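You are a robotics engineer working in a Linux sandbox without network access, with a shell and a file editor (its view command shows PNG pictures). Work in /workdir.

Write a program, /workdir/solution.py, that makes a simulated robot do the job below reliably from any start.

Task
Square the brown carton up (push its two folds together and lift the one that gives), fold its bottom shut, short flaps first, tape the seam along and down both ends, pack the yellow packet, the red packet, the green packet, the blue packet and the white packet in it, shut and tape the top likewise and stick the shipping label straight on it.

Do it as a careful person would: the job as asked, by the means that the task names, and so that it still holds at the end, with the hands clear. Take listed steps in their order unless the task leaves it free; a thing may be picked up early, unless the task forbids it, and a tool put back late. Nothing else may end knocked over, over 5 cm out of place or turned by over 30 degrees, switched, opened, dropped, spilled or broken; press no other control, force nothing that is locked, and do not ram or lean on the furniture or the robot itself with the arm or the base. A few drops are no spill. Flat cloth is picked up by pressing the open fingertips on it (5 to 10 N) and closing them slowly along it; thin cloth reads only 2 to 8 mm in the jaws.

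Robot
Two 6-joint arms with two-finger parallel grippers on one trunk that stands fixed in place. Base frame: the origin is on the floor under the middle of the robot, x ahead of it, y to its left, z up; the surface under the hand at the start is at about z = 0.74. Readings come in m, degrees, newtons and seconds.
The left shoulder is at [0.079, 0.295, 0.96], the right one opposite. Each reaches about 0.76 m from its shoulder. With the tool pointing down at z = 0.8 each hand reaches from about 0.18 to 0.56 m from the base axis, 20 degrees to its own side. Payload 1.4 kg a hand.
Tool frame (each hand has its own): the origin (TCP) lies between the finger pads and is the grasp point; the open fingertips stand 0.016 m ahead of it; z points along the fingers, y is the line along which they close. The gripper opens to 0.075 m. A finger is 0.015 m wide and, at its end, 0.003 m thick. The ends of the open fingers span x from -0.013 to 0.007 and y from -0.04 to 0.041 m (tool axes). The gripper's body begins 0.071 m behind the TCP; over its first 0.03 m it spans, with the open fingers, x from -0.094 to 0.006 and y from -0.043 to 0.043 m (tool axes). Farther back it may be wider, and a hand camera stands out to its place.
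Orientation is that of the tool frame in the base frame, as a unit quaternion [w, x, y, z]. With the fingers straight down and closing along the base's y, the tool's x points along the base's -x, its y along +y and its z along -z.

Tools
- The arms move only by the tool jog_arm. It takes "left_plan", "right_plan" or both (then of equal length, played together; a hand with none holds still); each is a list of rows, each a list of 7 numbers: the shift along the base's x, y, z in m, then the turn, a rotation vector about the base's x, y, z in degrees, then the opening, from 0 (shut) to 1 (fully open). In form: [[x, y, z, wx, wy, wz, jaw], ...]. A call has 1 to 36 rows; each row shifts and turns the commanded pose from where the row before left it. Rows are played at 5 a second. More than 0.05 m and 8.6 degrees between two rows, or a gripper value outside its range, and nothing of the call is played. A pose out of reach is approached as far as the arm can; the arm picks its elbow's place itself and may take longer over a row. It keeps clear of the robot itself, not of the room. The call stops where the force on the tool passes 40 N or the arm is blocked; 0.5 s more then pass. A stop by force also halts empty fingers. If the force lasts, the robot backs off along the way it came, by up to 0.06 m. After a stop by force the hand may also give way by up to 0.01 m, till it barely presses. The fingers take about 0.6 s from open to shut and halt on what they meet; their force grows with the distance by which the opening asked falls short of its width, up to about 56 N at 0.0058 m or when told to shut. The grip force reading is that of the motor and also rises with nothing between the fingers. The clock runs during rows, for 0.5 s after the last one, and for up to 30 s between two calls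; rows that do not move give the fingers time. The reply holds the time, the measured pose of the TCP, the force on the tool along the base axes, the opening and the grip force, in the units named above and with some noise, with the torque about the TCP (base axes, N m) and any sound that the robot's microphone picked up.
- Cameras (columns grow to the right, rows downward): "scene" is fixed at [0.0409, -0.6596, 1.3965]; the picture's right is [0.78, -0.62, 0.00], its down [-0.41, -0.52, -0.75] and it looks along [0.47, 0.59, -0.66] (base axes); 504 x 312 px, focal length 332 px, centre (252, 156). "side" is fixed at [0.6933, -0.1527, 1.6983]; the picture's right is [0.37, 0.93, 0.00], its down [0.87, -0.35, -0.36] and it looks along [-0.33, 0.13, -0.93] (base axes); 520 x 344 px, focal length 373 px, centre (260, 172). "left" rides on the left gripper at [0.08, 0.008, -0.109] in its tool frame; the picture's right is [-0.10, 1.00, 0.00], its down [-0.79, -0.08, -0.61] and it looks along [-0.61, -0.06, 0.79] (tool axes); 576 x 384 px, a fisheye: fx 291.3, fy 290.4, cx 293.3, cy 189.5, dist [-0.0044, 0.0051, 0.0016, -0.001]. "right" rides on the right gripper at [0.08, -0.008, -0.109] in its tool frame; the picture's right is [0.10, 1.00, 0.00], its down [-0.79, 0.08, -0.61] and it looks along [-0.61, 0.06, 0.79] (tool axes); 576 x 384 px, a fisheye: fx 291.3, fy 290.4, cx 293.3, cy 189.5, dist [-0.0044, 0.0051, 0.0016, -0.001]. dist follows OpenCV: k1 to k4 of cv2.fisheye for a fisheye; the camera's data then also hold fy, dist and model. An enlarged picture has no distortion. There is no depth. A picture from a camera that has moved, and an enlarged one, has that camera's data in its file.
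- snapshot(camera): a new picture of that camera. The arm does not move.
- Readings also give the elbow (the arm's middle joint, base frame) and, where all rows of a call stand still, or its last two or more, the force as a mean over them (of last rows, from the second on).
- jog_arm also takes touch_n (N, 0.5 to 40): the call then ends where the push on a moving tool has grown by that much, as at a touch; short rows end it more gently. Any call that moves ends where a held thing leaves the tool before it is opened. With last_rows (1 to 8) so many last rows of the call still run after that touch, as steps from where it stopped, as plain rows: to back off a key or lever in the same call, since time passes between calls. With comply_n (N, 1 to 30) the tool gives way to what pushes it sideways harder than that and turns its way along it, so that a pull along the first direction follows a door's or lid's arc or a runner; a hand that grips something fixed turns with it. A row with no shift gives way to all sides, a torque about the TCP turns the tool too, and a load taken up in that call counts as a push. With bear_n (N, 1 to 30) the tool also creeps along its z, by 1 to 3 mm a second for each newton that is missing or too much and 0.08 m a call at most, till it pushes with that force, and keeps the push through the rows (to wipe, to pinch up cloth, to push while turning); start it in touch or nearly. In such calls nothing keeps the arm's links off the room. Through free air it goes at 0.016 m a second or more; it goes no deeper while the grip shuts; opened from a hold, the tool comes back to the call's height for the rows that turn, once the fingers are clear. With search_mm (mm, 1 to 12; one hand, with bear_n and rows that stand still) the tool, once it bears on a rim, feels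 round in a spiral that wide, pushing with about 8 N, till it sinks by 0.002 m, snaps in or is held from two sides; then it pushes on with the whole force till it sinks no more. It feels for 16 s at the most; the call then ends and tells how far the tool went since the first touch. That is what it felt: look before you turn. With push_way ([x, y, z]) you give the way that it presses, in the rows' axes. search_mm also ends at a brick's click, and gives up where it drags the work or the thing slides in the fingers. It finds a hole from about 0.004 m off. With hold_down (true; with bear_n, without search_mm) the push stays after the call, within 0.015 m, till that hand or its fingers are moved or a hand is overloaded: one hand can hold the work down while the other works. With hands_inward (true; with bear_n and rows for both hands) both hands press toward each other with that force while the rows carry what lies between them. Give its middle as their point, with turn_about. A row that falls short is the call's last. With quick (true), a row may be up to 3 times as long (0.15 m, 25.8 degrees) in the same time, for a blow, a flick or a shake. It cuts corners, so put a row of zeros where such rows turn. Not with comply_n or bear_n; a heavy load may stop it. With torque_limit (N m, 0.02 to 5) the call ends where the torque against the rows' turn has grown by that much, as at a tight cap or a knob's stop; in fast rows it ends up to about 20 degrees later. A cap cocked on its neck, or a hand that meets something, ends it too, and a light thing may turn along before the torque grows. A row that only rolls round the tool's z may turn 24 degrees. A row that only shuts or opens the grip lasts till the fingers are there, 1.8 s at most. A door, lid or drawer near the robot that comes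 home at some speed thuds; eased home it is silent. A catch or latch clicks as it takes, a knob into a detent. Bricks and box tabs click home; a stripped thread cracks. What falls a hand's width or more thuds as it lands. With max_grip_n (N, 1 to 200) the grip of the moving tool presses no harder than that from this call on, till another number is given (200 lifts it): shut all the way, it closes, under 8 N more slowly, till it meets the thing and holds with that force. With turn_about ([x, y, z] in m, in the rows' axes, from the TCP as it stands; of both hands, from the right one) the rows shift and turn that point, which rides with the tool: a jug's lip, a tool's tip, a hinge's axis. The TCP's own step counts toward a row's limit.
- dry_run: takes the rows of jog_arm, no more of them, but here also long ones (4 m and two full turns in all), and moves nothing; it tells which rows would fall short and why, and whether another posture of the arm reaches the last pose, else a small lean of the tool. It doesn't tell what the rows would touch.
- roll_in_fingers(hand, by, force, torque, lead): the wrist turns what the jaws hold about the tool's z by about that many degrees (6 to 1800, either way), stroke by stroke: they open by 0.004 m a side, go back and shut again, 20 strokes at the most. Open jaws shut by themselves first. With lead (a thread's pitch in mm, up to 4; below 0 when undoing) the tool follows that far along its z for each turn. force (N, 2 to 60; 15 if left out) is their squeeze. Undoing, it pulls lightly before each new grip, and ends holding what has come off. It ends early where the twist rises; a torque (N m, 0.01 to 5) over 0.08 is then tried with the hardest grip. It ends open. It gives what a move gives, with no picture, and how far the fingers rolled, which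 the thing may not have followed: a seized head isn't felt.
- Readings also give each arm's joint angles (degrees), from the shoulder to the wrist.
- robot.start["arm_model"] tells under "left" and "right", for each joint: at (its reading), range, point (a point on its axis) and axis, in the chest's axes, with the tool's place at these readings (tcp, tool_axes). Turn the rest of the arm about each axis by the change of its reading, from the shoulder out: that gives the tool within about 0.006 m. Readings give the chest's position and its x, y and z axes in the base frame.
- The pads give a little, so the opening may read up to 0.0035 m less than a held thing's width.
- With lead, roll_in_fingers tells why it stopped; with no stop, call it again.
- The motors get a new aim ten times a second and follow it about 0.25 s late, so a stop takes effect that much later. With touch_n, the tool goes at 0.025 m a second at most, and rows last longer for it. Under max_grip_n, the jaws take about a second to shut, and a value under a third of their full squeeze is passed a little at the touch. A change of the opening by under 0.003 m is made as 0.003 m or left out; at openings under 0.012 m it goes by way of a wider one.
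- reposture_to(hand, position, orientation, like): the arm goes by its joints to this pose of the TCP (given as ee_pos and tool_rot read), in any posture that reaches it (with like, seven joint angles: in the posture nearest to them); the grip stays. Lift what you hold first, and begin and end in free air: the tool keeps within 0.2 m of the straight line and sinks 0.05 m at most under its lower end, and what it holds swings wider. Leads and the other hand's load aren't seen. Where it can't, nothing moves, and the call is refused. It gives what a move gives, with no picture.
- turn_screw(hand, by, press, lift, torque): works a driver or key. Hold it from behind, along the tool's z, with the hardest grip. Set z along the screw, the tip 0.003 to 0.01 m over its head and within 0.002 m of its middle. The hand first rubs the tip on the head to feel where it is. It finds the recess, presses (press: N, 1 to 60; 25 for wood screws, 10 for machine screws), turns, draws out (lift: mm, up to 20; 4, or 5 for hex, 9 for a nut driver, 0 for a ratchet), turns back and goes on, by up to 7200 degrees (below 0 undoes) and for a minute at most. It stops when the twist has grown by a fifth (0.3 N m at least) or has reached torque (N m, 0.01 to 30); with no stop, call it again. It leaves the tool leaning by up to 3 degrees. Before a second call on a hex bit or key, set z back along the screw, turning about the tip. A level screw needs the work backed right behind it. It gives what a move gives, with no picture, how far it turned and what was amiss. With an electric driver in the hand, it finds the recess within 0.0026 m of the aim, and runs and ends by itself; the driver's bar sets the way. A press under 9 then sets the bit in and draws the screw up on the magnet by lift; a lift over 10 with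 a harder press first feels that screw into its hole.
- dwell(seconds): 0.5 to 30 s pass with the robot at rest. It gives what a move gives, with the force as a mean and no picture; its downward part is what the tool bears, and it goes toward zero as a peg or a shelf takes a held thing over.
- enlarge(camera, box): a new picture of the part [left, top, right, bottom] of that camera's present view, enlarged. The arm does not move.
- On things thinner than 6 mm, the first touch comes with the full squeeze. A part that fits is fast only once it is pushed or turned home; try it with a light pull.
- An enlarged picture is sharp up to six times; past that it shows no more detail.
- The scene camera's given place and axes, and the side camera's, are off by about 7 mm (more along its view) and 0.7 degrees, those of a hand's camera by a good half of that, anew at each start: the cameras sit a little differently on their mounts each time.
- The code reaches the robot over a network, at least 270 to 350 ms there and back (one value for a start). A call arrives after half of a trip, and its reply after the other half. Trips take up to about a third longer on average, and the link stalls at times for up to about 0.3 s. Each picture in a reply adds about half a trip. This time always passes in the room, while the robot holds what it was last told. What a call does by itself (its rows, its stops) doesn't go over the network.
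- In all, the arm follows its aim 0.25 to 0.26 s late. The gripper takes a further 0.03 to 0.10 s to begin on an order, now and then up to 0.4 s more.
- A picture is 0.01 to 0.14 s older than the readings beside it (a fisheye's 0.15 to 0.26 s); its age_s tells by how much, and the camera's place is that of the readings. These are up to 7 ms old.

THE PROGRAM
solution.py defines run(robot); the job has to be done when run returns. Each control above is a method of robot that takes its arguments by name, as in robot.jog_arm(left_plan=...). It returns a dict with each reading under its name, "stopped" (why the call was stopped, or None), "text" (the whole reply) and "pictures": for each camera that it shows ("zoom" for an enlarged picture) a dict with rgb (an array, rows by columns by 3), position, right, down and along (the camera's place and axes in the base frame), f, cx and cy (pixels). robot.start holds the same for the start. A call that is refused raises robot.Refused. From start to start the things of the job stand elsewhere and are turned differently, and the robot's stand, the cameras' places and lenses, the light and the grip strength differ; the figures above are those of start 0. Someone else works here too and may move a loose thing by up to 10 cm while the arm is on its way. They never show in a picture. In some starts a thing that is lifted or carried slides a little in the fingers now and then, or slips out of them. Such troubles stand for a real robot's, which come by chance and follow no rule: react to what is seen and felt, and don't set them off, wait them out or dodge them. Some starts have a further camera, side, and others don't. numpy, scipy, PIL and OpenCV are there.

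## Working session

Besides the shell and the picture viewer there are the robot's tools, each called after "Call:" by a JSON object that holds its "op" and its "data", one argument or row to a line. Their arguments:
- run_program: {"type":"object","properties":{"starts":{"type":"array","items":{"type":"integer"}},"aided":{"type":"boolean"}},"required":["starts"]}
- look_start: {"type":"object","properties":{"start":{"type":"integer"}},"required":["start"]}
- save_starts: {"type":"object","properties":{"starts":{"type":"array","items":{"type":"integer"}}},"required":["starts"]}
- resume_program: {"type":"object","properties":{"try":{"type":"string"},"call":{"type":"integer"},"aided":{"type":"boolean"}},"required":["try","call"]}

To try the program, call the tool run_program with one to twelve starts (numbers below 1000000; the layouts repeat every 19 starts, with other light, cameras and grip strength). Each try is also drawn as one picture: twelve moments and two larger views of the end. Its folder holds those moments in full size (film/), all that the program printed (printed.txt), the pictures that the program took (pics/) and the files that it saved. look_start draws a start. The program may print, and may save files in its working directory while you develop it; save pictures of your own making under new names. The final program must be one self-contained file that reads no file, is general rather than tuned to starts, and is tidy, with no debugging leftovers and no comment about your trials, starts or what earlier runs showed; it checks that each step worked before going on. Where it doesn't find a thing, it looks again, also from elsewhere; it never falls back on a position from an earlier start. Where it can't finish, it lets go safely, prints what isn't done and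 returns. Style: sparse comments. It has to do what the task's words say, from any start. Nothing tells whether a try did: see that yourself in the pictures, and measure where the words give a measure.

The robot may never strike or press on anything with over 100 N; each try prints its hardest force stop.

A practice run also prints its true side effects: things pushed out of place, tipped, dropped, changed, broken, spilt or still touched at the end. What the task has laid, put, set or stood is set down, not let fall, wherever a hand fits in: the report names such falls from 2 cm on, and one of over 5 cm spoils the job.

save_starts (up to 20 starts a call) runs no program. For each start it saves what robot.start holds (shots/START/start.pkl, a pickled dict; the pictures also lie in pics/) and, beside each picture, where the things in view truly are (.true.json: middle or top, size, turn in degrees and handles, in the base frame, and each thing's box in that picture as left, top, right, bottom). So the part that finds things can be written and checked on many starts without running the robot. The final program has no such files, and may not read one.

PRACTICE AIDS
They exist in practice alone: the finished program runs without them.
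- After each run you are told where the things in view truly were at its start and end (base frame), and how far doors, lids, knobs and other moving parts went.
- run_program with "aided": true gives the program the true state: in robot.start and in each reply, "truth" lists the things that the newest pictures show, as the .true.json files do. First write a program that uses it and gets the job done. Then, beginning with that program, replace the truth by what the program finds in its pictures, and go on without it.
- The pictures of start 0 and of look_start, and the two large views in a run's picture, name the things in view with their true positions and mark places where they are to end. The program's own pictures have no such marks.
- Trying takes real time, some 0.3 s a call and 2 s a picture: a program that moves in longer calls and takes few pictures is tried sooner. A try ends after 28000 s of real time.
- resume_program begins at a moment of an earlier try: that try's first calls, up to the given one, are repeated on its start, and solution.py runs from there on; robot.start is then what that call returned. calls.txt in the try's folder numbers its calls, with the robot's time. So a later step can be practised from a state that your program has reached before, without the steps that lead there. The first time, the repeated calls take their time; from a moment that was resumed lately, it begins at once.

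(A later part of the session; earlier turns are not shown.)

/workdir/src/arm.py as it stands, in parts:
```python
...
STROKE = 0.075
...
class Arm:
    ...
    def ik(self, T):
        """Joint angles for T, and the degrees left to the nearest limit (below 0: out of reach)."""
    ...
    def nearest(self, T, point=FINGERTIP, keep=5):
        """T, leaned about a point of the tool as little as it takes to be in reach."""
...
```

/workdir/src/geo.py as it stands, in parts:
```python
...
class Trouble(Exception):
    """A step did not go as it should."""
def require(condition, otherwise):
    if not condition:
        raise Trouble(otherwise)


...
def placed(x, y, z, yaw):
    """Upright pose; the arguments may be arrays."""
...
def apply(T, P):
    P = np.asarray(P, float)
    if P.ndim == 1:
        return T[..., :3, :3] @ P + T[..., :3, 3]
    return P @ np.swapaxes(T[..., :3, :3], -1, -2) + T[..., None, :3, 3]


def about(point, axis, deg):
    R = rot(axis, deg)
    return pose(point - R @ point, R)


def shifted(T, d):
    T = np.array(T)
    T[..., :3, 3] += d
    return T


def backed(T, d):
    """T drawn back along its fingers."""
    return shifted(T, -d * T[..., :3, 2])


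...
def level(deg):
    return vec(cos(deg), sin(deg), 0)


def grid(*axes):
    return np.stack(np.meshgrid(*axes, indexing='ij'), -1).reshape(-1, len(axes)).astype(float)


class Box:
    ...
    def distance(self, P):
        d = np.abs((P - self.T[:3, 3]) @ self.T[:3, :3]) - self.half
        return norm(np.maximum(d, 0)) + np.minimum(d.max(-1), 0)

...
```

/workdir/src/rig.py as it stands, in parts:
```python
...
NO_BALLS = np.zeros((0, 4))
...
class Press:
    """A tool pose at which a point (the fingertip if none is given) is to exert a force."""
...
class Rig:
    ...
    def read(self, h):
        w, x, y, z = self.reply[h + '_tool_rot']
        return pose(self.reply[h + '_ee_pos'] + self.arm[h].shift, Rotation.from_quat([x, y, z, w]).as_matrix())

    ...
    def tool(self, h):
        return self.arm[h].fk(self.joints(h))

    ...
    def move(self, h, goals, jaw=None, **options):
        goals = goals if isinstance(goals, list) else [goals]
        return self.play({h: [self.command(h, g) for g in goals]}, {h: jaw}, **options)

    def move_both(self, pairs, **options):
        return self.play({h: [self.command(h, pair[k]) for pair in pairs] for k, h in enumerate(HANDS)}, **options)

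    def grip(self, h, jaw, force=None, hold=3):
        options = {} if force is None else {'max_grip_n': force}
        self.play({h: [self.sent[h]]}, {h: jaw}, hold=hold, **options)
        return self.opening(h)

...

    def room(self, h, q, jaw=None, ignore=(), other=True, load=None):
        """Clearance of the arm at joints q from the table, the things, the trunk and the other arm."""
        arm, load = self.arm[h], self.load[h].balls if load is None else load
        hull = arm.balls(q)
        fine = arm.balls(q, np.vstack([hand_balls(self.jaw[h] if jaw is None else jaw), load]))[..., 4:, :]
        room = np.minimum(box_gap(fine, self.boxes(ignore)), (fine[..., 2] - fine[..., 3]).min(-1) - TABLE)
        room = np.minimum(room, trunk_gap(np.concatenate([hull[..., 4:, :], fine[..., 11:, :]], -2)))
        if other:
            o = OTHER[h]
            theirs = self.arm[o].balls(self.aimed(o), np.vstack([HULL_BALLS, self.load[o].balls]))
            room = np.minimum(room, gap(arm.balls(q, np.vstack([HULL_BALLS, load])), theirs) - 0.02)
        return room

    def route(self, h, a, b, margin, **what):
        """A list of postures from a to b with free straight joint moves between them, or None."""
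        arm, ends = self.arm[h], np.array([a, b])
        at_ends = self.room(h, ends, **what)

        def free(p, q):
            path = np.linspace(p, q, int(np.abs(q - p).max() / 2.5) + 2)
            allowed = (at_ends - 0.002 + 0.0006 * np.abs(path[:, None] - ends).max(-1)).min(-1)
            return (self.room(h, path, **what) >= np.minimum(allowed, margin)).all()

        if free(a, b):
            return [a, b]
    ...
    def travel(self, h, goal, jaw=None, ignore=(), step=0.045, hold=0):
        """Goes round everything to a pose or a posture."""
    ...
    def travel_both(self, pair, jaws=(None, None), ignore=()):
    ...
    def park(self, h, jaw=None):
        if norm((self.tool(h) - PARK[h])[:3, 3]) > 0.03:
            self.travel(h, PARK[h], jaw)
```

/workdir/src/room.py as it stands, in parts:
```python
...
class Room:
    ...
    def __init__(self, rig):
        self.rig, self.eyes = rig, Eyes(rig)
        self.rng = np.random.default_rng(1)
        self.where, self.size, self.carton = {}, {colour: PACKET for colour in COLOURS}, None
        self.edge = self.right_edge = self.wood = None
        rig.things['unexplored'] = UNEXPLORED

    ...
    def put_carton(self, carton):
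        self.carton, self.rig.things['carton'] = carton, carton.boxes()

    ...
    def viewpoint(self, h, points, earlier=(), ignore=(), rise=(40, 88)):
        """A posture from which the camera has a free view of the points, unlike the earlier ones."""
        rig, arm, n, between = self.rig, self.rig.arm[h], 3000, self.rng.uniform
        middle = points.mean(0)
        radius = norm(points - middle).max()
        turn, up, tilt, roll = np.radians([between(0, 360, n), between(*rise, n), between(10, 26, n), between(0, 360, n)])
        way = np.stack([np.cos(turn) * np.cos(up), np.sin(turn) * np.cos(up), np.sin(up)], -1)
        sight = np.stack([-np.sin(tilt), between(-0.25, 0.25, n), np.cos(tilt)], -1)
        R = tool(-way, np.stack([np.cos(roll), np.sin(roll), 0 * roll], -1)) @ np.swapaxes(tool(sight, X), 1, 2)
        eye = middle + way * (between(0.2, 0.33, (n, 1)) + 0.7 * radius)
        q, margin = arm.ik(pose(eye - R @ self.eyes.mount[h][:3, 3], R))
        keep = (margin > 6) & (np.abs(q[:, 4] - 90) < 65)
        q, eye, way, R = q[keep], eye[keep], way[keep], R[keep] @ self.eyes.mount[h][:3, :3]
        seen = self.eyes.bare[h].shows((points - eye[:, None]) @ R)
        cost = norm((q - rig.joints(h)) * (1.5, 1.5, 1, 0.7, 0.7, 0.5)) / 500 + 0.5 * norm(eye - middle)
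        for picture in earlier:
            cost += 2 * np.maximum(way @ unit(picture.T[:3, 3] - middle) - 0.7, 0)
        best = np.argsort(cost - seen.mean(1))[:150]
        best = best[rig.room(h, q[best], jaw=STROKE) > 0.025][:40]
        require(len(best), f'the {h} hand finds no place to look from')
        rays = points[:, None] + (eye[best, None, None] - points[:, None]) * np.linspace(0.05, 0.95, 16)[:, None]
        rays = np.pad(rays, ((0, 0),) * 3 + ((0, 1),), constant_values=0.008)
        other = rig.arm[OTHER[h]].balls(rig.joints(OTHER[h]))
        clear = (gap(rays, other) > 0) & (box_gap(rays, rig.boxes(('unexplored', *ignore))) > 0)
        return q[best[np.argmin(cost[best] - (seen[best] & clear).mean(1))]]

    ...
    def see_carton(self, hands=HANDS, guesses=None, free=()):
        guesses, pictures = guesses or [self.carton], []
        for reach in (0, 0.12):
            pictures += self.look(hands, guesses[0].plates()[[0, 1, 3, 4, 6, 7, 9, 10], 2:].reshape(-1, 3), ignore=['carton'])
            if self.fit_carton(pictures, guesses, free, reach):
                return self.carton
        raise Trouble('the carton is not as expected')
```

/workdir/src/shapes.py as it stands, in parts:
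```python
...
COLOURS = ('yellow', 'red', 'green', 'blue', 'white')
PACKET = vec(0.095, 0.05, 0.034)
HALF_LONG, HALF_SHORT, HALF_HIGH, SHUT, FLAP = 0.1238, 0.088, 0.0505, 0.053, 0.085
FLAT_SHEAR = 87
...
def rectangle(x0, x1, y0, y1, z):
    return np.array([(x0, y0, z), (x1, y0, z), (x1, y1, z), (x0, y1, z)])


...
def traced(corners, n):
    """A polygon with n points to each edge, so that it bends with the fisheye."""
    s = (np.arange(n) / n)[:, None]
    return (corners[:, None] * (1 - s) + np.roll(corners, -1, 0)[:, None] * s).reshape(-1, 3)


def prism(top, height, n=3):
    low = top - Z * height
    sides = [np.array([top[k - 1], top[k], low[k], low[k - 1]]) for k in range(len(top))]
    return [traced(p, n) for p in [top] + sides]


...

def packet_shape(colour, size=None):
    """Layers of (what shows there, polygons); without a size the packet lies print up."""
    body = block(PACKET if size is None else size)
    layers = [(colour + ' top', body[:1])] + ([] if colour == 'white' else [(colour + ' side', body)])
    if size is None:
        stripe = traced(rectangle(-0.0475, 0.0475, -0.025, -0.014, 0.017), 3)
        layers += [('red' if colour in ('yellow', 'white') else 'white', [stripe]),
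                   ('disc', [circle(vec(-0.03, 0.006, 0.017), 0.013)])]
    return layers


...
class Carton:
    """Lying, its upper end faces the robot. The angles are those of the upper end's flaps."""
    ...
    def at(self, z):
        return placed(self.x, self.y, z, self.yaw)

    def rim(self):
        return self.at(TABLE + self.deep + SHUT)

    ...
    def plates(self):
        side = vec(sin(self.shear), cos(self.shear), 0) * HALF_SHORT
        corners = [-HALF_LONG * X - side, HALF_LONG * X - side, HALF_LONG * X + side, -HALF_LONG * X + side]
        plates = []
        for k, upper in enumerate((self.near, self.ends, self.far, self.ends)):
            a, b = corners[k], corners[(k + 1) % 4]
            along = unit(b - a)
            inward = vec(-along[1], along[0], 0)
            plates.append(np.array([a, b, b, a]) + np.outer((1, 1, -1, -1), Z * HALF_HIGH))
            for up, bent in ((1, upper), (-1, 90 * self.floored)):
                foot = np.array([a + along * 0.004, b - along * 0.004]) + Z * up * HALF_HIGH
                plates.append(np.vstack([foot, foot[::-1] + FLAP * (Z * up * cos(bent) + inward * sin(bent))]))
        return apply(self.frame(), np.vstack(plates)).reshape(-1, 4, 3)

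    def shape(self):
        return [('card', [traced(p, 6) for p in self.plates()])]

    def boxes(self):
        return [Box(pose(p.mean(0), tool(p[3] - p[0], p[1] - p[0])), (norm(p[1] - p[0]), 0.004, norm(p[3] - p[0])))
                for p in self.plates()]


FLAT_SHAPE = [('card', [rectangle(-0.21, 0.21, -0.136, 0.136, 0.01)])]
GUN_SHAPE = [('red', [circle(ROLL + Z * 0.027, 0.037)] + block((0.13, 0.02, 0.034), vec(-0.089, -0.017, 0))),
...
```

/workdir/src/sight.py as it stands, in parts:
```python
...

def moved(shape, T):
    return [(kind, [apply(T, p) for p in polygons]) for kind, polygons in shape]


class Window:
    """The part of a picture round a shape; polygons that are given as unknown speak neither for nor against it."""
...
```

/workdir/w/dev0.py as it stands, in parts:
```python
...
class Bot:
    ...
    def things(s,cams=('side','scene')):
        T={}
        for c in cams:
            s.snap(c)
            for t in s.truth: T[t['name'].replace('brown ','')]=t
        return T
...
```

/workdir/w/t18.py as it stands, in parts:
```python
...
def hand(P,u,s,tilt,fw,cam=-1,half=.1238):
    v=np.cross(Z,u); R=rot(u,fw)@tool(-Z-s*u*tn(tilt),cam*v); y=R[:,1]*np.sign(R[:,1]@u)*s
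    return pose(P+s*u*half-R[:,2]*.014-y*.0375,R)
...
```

```bash
cd /workdir/src; python3 - <<'E'
s=open('shapes.py').read()
s=s.replace("FLAT_SHAPE = [('card', [rectangle(-0.21, 0.21, -0.136, 0.136, 0.01)])]","FLAT_SHAPE = [('card', prism(rectangle(-0.2025, 0.2025, -0.134, 0.134, 0.012), 0.012, 8))]")
s=s.replace("""        return [('card', [traced(p, 6) for p in self.plates()])]
""","""        return moved(FLAT_SHAPE, self.at(TABLE)) if self.shear > 80 else [('card', [traced(p, 6) for p in self.plates()])]
""")
s=s.replace("""        side = vec(sin(self.shear), cos(self.shear), 0) * HALF_SHORT
        corners = [-HALF_LONG * X - side, HALF_LONG * X - side, HALF_LONG * X + side, -HALF_LONG * X + side]
""","""        less = 0.0046 * abs(sin(self.shear))
        end, side = (HALF_LONG - less) * X, (HALF_SHORT - less) * vec(sin(self.shear), cos(self.shear), 0)
        corners = [-end - side, end - side, end + side, side - end]
""")
s=s.replace("def packet_shape(","def moved(shape, T):\n    return [(kind, [apply(T, p) for p in polygons]) for kind, polygons in shape]\n\n\ndef packet_shape(")
open('shapes.py','w').write(s)
s=open('sight.py').read()
s=s.replace("def moved(shape, T):\n    return [(kind, [apply(T, p) for p in polygons]) for kind, polygons in shape]\n\n\n","")
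open('sight.py','w').write(s)
s=open('rig.py').read()
s=s.replace("self.room(","self.clearance(").replace("def room(self, h, q, jaw=None, ignore=(), other=True, load=None):","def clearance(self, h, q, jaw=None, ignore=(), other=True, load=None, floor=TABLE):").replace(".min(-1) - TABLE)",".min(-1) - floor)")
s=s.replace("    def route(self,",'''    def ease(self, h, poses, jaw=STROKE, ignore=(), load=NO_BALLS, floor=TABLE - 0.03):
        """The least margin along a path, or along each of several: degrees at the joints, millimetres from things."""
        q, margin = self.arm[h].ik(np.array([g.T if isinstance(g, Press) else g for g in poses]))
        ease = margin.min(-1, keepdims=True)
        within = ease[..., 0] > 0
        room = self.clearance(h, q[within], jaw, ignore, False, load, floor)
        ease[within] = np.minimum(ease[within], 1000 * room.min(-1, keepdims=True))
        return ease[..., 0]

    def route(self,''',1)
open('rig.py','w').write(s)
s=open('room.py').read()
s=s.replace("rig.room(","rig.clearance(")
open('room.py','w').write(s)
E
cat > carton.py <<'E'
from room import *

# ---------------------------------------------------------------- working the carton
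# In the carton's frame x runs along the seam to the right, y away from the robot.

def first_that_fits(options, ease, enough, what):
    """The first option with enough ease, else the easiest one."""
    tried = []
    for option in options:
        tried.append((ease(option), option))
        if tried[-1][0] >= enough:
            return option
    best, option = max(tried, key=lambda t: t[0], default=(-1, None))
    require(best > 1, f'there is no room to {what}')
    return option


def leaning(tilt, lean=0, camera=-Y):
    """Fingers down, tilted toward +x and leaned toward +y."""
    return rot(X, lean) @ tool(-Z + X * tan(tilt), camera)


class Squaring:
    """Fingertip poses at the two folds; s runs from the left fold toward the right one."""

    def __init__(self, carton, across, lean):
        self.frame = carton.at(TABLE) @ pose((-0.1205 - 0.0855 * sin(carton.shear), across, 0))
        self.lean, self.opened = lean, 90 - carton.shear

    def pose(self, s, z, tilt, lean):
        return self.frame @ tip(vec(s, 0, z), rot(Y, -tilt) @ leaning(0, lean))

    def left(self, s, z, tilt):
        return self.pose(s, z, tilt, self.lean * min(1, (80 - tilt) / 60))

    def right(self, s, z, tilt=0):
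        return self.pose(s, z, -tilt, self.lean)

    def polar(self, start, radius, up, tilt):
        return self.right(start + radius * cos(up) + 0.006 * sin(up), radius * sin(up), tilt)

    def arc(self, up, out=0.0):
        return self.right(0.325 + 0.17 * cos(up) + out, 0.17 * sin(up) - 0.02)

    def stages(self, h):
        """Paths, each with the length of its rows."""
        left, right, polar, arc = self.left, self.right, self.polar, self.arc
        fold, high = 0.24 + 0.17 * cos(self.opened), max(0.17 * sin(self.opened) - 0.02, 0)
        stop = left(0.012, -0.006, 20)
        stages = [([(left(-0.015, 0.07, 20), right(fold + 0.014, high + 0.07, 15))], 0.03),
                  ([(left(-0.015, 0.001, 20), right(fold + 0.014, high, 15))] * 2, 0.015)]
        if self.opened < 12:
            stages += [([(left(0.012, 0, 20), right(0.392, -0.002, 15)), (stop, right(0.392, -0.002, 15))], 0.006),
                       ([(stop, polar(0, 0.392, up, 15 - 0.4 * up)) for up in range(2, 27, 2)], 0.03)]
        else:
            stages += [([(left(0.012, 0, 20), right(fold - 0.008, high, 10)), (stop, right(fold - 0.008, high, 10))], 0.006)]
        if self.opened < 60:
            stages += [([(stop, polar(0, 0.32, 26, 4)), (left(0.004, 0.02, 20), polar(0, 0.32, 28, 4))], 0.004)]
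        else:
            stages += [([(left(0.004, 0.02, 20), right(fold - 0.008, high, 4))], 0.006)]
        stages += [([(left(0.085, 0.018, 50), arc(max(self.opened, 62)))], 0.008),
                   ([(left(0.085, 0.022, np.interp(up, (70, 130), (55, 66))), arc(up))
                     for up in np.linspace(max(self.opened, 62), 138, 9)], 0.01),
                   ([(left(0.085, 0.022, 66), arc(100, 0.01)), (left(0.085, 0.022, 62), arc(60, 0.03))], 0.012),
                   ([(left(0.04, 0.06, 50), shifted(arc(60, 0.04), Z * 0.04))], 0.02)]
        return [([pair[HANDS.index(h)] for pair in pairs], step) for pairs, step in stages]

    def path(self, h):
        return [T for poses, _ in self.stages(h) for T in poses]


def raising(carton, spot):
    """The left hand's way in to the upper flap of the lying carton, and from there till it stands on the spot."""
    start, end = apply(carton.at(TABLE), Y * carton.deep), apply(spot.at(TABLE), -Y * HALF_SHORT)
    hinge = vec(0, -carton.deep - HALF_HIGH, 0.175)
    hold = hinge + (-0.045, -0.068, 0)
    pinch = pose(hold, tool(level(30), level(120)))

    def tipped(up):
        k = up / 90
        return placed(*(start + k * (end - start)), carton.yaw + k * k * (spot.yaw - carton.yaw)) @ pose(R=rot(X, -up))

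    entry = tipped(0) @ about(hold, X, -12) @ pinch
    lift = [tipped(up) @ about(hinge, X, up / 6 - 15) @ pinch for up in range(0, 91, 5)]
    return [backed(entry, 0.09), entry], lift


def clasp(carton, h, style, out=0.0, up=0.0):
    """A hand at an end wall: the left with shut fingers, the right with two points."""
    frame = carton.at(TABLE + up + (carton.deep + 0.004 if carton.standing else 0.08))
    if h == 'left':
        return frame @ tip(-X * (0.124 + out), leaning(35 - style[0], style[1]))
    R = leaning(style[0] - 8, style[1] / 2, -X)
    return frame @ pose(X * (0.121 + out) - R @ vec(0.006, 0, 0.016), R)


def flipping(carton, h):
    """Presses of one pad on an end wall: the way in, the lift and swing over the far flap, and the way out."""
    s, frame = SIDE[h], carton.at(0)

    def pad(point, lean, out=0.0, force=0.0):
        R, spot = leaning(-30 * s, lean), point + s * X * (HALF_LONG + out)
        T = pose(spot - 0.014 * R[:, 2] - 0.0375 * s * np.sign(R[0, 1]) * R[:, 1], R)
        return Press(frame @ T, frame[:3, :3] @ vec(-s, 0, 0.1) * force, apply(frame, spot))

    low, high = vec(0, -0.074, TABLE + 0.144), vec(0, -0.074, TABLE + 0.23)
    swing = [vec(0, -0.074 + 0.217 * sin(a), TABLE + 0.002 + 0.217 * cos(a)) for a in np.linspace(5, 42, 9)]
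    return ([pad(low + (0, -0.02, 0.05), 45, 0.035), pad(low, 45, 0.02), pad(low, 45, 0.004)],
            [pad(low + k * (high - low), 45 - 20 * k, 0, 5) for k in np.linspace(0, 1, 11)] + [pad(p, 25, 0, 5) for p in swing],
            [pad(swing[-1], 25, 0.004), pad(swing[-1] + Z * 0.005, 25, 0.025), pad(swing[-1] + Z * 0.06, 25, 0.035)])


def between(a, b, s):
    return replace(a, x=a.x + s * (b.x - a.x), y=a.y + s * (b.y - a.y), yaw=a.yaw + s * (b.yaw - a.yaw))


def apart(a, b):
    return math.hypot(a.x - b.x, a.y - b.y) + 0.002 * abs(a.yaw - b.yaw)


class CartonWork:
    def __init__(self, rig, room):
        self.rig, self.room = rig, room

    def squaring(self, h, ignore=()):
        """The way of squaring that suits this hand."""
        ways = [Squaring(self.room.carton, across, lean) for lean in (0, 8, 15, 22, 30) for across in (0.03, 0.005, -0.02)]
        return first_that_fits(ways, lambda way: self.rig.ease(h, way.path(h), 0, ('carton', *ignore)), 7, 'square the carton')

    def square(self):
        rig, room = self.rig, self.room
        for _ in range(4):
            front = room.carton.at(0) @ pose(-X * 0.0855 * sin(room.carton.shear))
            guesses = [replace(room.carton, shear=shear, **dict(zip('xy', apply(front, X * 0.0855 * sin(shear)))))
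                       for shear in (room.carton.shear, FLAT_SHEAR, 70, 45, 20, 0)]
            carton = room.see_carton(HANDS, guesses, ['shear'])
            if abs(carton.shear) < 12:
                return
            left, right = (self.squaring(h).stages(h) for h in HANDS)
            rig.travel_both((left[0][0][0], right[0][0][0]), (0, 0))
            for (ours, step), (theirs, _) in zip(left[1:], right[1:]):
                rig.move_both(list(zip(ours, theirs)), step=step, turn=3)
            x, y, _ = apply(carton.at(0), X * (0.105 - 0.0855 * sin(carton.shear)))
            room.put_carton(replace(carton, x=x, y=y, shear=0))
        raise Trouble('the carton does not stay square')

    def has_room(self, carton):
        points = np.vstack(carton.shape()[0][1])
        return (carton.x > self.room.edge + 0.075
                and min(box.distance(points).min() for box in self.rig.boxes(['carton'])) > 0.012)

    def clasping(self, h, course):
        styles = [(tilt, lean) for lean in (0, 12, 24) for tilt in (0, 8, 16, 24)]
        return first_that_fits(styles, lambda style: self.rig.ease(
            h, [clasp(course[0], h, style, 0.034, 0.05)] + [clasp(c, h, style) for c in course], STROKE * (h == 'right'), ['carton']),
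            6, 'slide the carton')

    def slide(self, target):
        rig, carton = self.rig, self.room.carton
        course = [between(carton, target, s) for s in np.linspace(0, 1, 12)]
        style = {h: self.clasping(h, course) for h in HANDS}

        def both(c, *more):
            return [clasp(c, h, style[h], *more) for h in HANDS]

        rig.travel_both(both(carton, 0.034, 0.05), (0, STROKE))
        rig.move_both([both(carton, 0.029), both(carton, 0.014)])
        rig.move_both([both(carton)], step=0.008)
        self.room.put_carton(target)
        rig.move_both([both(c) for c in course], step=0.015, hold=1)
        rig.move_both([both(target, 0.029), both(target, 0.034, 0.04)], step=0.02)

    def place_for(self, ease, wish, yaws, what):
        """Slides the carton, if need be, to where ease(carton) is ample; as near to the wish as can be."""
        for turn in range(3):
            carton = self.room.carton
            if ease(carton) > 5 - 1.5 * turn:
                return carton
            places = [replace(carton, x=x, y=y, yaw=yaw) for x, y, yaw in
                      grid(np.arange(0.33, 0.5, 0.015), np.arange(-0.28, -0.09, 0.02), yaws)]
            places.sort(key=lambda c: apart(c, wish))
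            self.slide(first_that_fits(places[:250], lambda c: ease(c) if self.has_room(c) else -1, 11, what))
            self.room.see_carton()
        require(ease(self.room.carton) > 1, f'the carton is in no place to {what}')
        return self.room.carton

    def stand_up(self, spot):
        rig, room = self.rig, self.room

        def ease(carton):
            entry, lift = raising(carton, spot)
            return rig.ease('left', entry + lift[::3], 0.04, ['carton'])

        for _ in range(4):
            if room.carton.standing:
                return
            carton = self.place_for(ease, room.carton, range(-100, -49, 10), 'stand it up')
            entry, lift = raising(carton, spot)
            rig.park('right')
            rig.travel('left', entry[0], 0.042)
            rig.move('left', entry[1], step=0.015)
            guesses = [replace(carton, x=spot.x, y=spot.y, yaw=spot.yaw, standing=True, shear=0)]
            guesses += [between(carton, spot, s) for s in (0, 0.5, 1)]
            room.guesses = guesses
            if rig.grip('left', 0, 25, hold=6) > 0.0012:
                rig.move('left', lift, step=0.015, hold=1)
                room.put_carton(guesses[0])
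            rig.grip('left', 0.034, hold=4)
            T = rig.tool('left')
            rig.move('left', rig.arm['left'].nearest(shifted(backed(T, 0.04), Z * 0.05 * room.carton.standing)), step=0.012)
            room.see_carton(HANDS, guesses)
        raise Trouble('the carton does not stand')

    def flip(self, spot):
        """Lays the carton over, away from the robot, so that its open end faces the robot."""
        rig, room = self.rig, self.room

        def laid(carton):
            x, y, _ = apply(carton.at(0), Y * 0.08)
            return Carton(x, y, carton.yaw, floored=True)

        def ease(carton):
            if abs(carton.yaw + 78) > 16 or not self.has_room(laid(carton)):
                return -1
            return min(rig.ease(h, sum(flipping(carton, h), [])[::2], STROKE, ['carton']) for h in HANDS)

        for _ in range(4):
            if room.carton.floored:
                return
            carton = self.place_for(ease, replace(spot, yaw=-75), (-70, -75, -80), 'turn it over')
            way_in, swing, way_out = (list(zip(*part)) for part in zip(*(flipping(carton, h) for h in HANDS)))
            rig.travel_both([press.T for press in way_in[0]], (STROKE, STROKE))
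            rig.move_both(way_in[1:], step=0.012)
            rig.move_both(swing[:1], step=0.006, turn=3, hold=1)
            room.guesses = [laid(carton), carton]
            rig.move_both(swing[1:], step=0.012, turn=4, hold=1)
            rig.move_both(way_out, step=0.012)
            room.put_carton(laid(carton))
            room.see_carton(HANDS, room.guesses)
        raise Trouble('the carton does not turn over')

    def finger(self, h, a, w, z, tilt, lean, camera=-X):
        T = self.room.carton.rim() @ tip(vec(a, w, z - 0.002), leaning(tilt, lean, camera))
        return self.rig.arm[h].nearest(T, keep=7)

    def corner(self, side, up, back=0.0, off=0.0):
        """The left hand at the left corner of the near (-1) or far (1) flap."""
        hinge = vec(0, side * 0.0865, -0.002)
        return backed(self.room.carton.rim() @ about(hinge, X, side * up) @ pose(hinge + (-0.097, side * off, 0.062), leaning(62, 0, -X)), back)

    def fold_ends(self):
        rig, most = self.rig, 106 if self.room.carton.floored else 120

        def both(a, z, tilt):
            return [self.finger(h, SIDE[h] * a, -0.025, z, -SIDE[h] * tilt, 15 * (h == 'right'), -Y) for h in HANDS]

        rig.travel_both(both(0.165, 0.07, 25), (0, 0))
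        rig.move_both([both(0.143, 0.063, 30)] + [both(0.126 - 0.06 * sin(up), 0.06 * cos(up), 30 - up / 8)
                                                    for up in np.linspace(0, most, 9)], step=0.01)
        rig.move_both([both(0.075, 0.03, 20), both(0.09, 0.11, 25)], step=0.02)
        self.room.put_carton(replace(self.room.carton, ends=0.54 * most))

    def pinch_corner(self, side, up=0):
        rig = self.rig
        rig.move('left', [self.corner(side, up, 0.02), self.corner(side, up)], step=0.015)
        require(rig.grip('left', 0, 15, hold=5) > 0.0012, 'the fingers missed the flap')

    def fold_near(self):
        """The right hand keeps the short flaps down while the left folds the near flap, then takes that over."""
        rig = self.rig

        def holder(a, w, z, tilt=35, lean=25):
            return self.finger('right', a, w, z, -tilt, lean)

        rig.travel_both((self.corner(-1, 0, 0.07), holder(0.03, 0, 0.12, 25, 30)), (0.042, 0))
        rig.move('right', [holder(-0.06, 0.03, 0.11, 30, 30), holder(-0.06, 0.035, 0.04), holder(-0.06, 0.035, -0.012)], step=0.015)
        self.pinch_corner(-1)
        rig.move('left', [self.corner(-1, up) for up in (15, 30, 45)], turn=5)
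        rig.move_both([(self.corner(-1, 55), holder(-0.055, 0.045, 0.01)), (self.corner(-1, 65), holder(-0.04, 0.045, 0.05)),
                       (self.corner(-1, 73), holder(0.06, 0, 0.1, 25, 30))])
        rig.move('right', [holder(0.075, -0.035, 0.06, 15, 20), holder(0.075, -0.035, 0.026, 15, 20)])
        rig.move('left', [self.corner(-1, 73, 0, 0.002), self.corner(-1, 70, 0, 0.006), self.corner(-1, 66, 0, 0.008)], 0.038, hold=2)
        rig.move('left', self.corner(-1, 66, 0.07, 0.008))
        rig.move('right', holder(0.075, -0.04, -0.006, 15, 20), step=0.01)
        self.room.put_carton(replace(self.room.carton, near=90, ends=90))

    def fold_far(self):
        rig = self.rig
        rig.travel('left', self.corner(1, 0, 0.07), 0.042)
        self.pinch_corner(1)
        rig.move('left', [self.corner(1, up) for up in (10, 20, 40, 60, 80, 60, 42)], turn=5)
        rig.grip('left', 0.042)
        rig.move('left', self.corner(1, 42, 0.07))
        self.room.put_carton(replace(self.room.carton, far=42))

    def hold_flaps(self):
        """The left hand's open fingers keep both long flaps shut."""
        rig = self.rig
        rig.travel('left', self.finger('left', -0.085, 0.012, 0.085, 28, 0), STROKE)
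        rig.move('left', [self.finger('left', -0.085, w, z, 28, 0) for w, z in ((0.01, 0.04), (0, -0.006))], step=0.012)
        self.room.put_carton(replace(self.room.carton, near=90, far=90))

    def shut_flaps(self):
        rig, room = self.rig, self.room
        self.fold_ends()
        room.see_carton(HANDS, free=['ends'])
        self.fold_near()
        room.see_carton(['left'])
        self.fold_far()
        self.hold_flaps()
        rig.move('right', [self.finger('right', 0.1, -0.03, 0.06, -15, 20), self.finger('right', 0.18, 0, 0.09, 0, 25)])
        room.see_carton(['right'] * 2)
E
python3 - <<'E'
s=open('/workdir/src/room.py').read()
s=s.replace("{colour: PACKET for colour in COLOURS}, None","{colour: PACKET for colour in COLOURS}, None\n        self.guesses = []")
open('/workdir/src/room.py','w').write(s)
E
```

```text
(no output)
```

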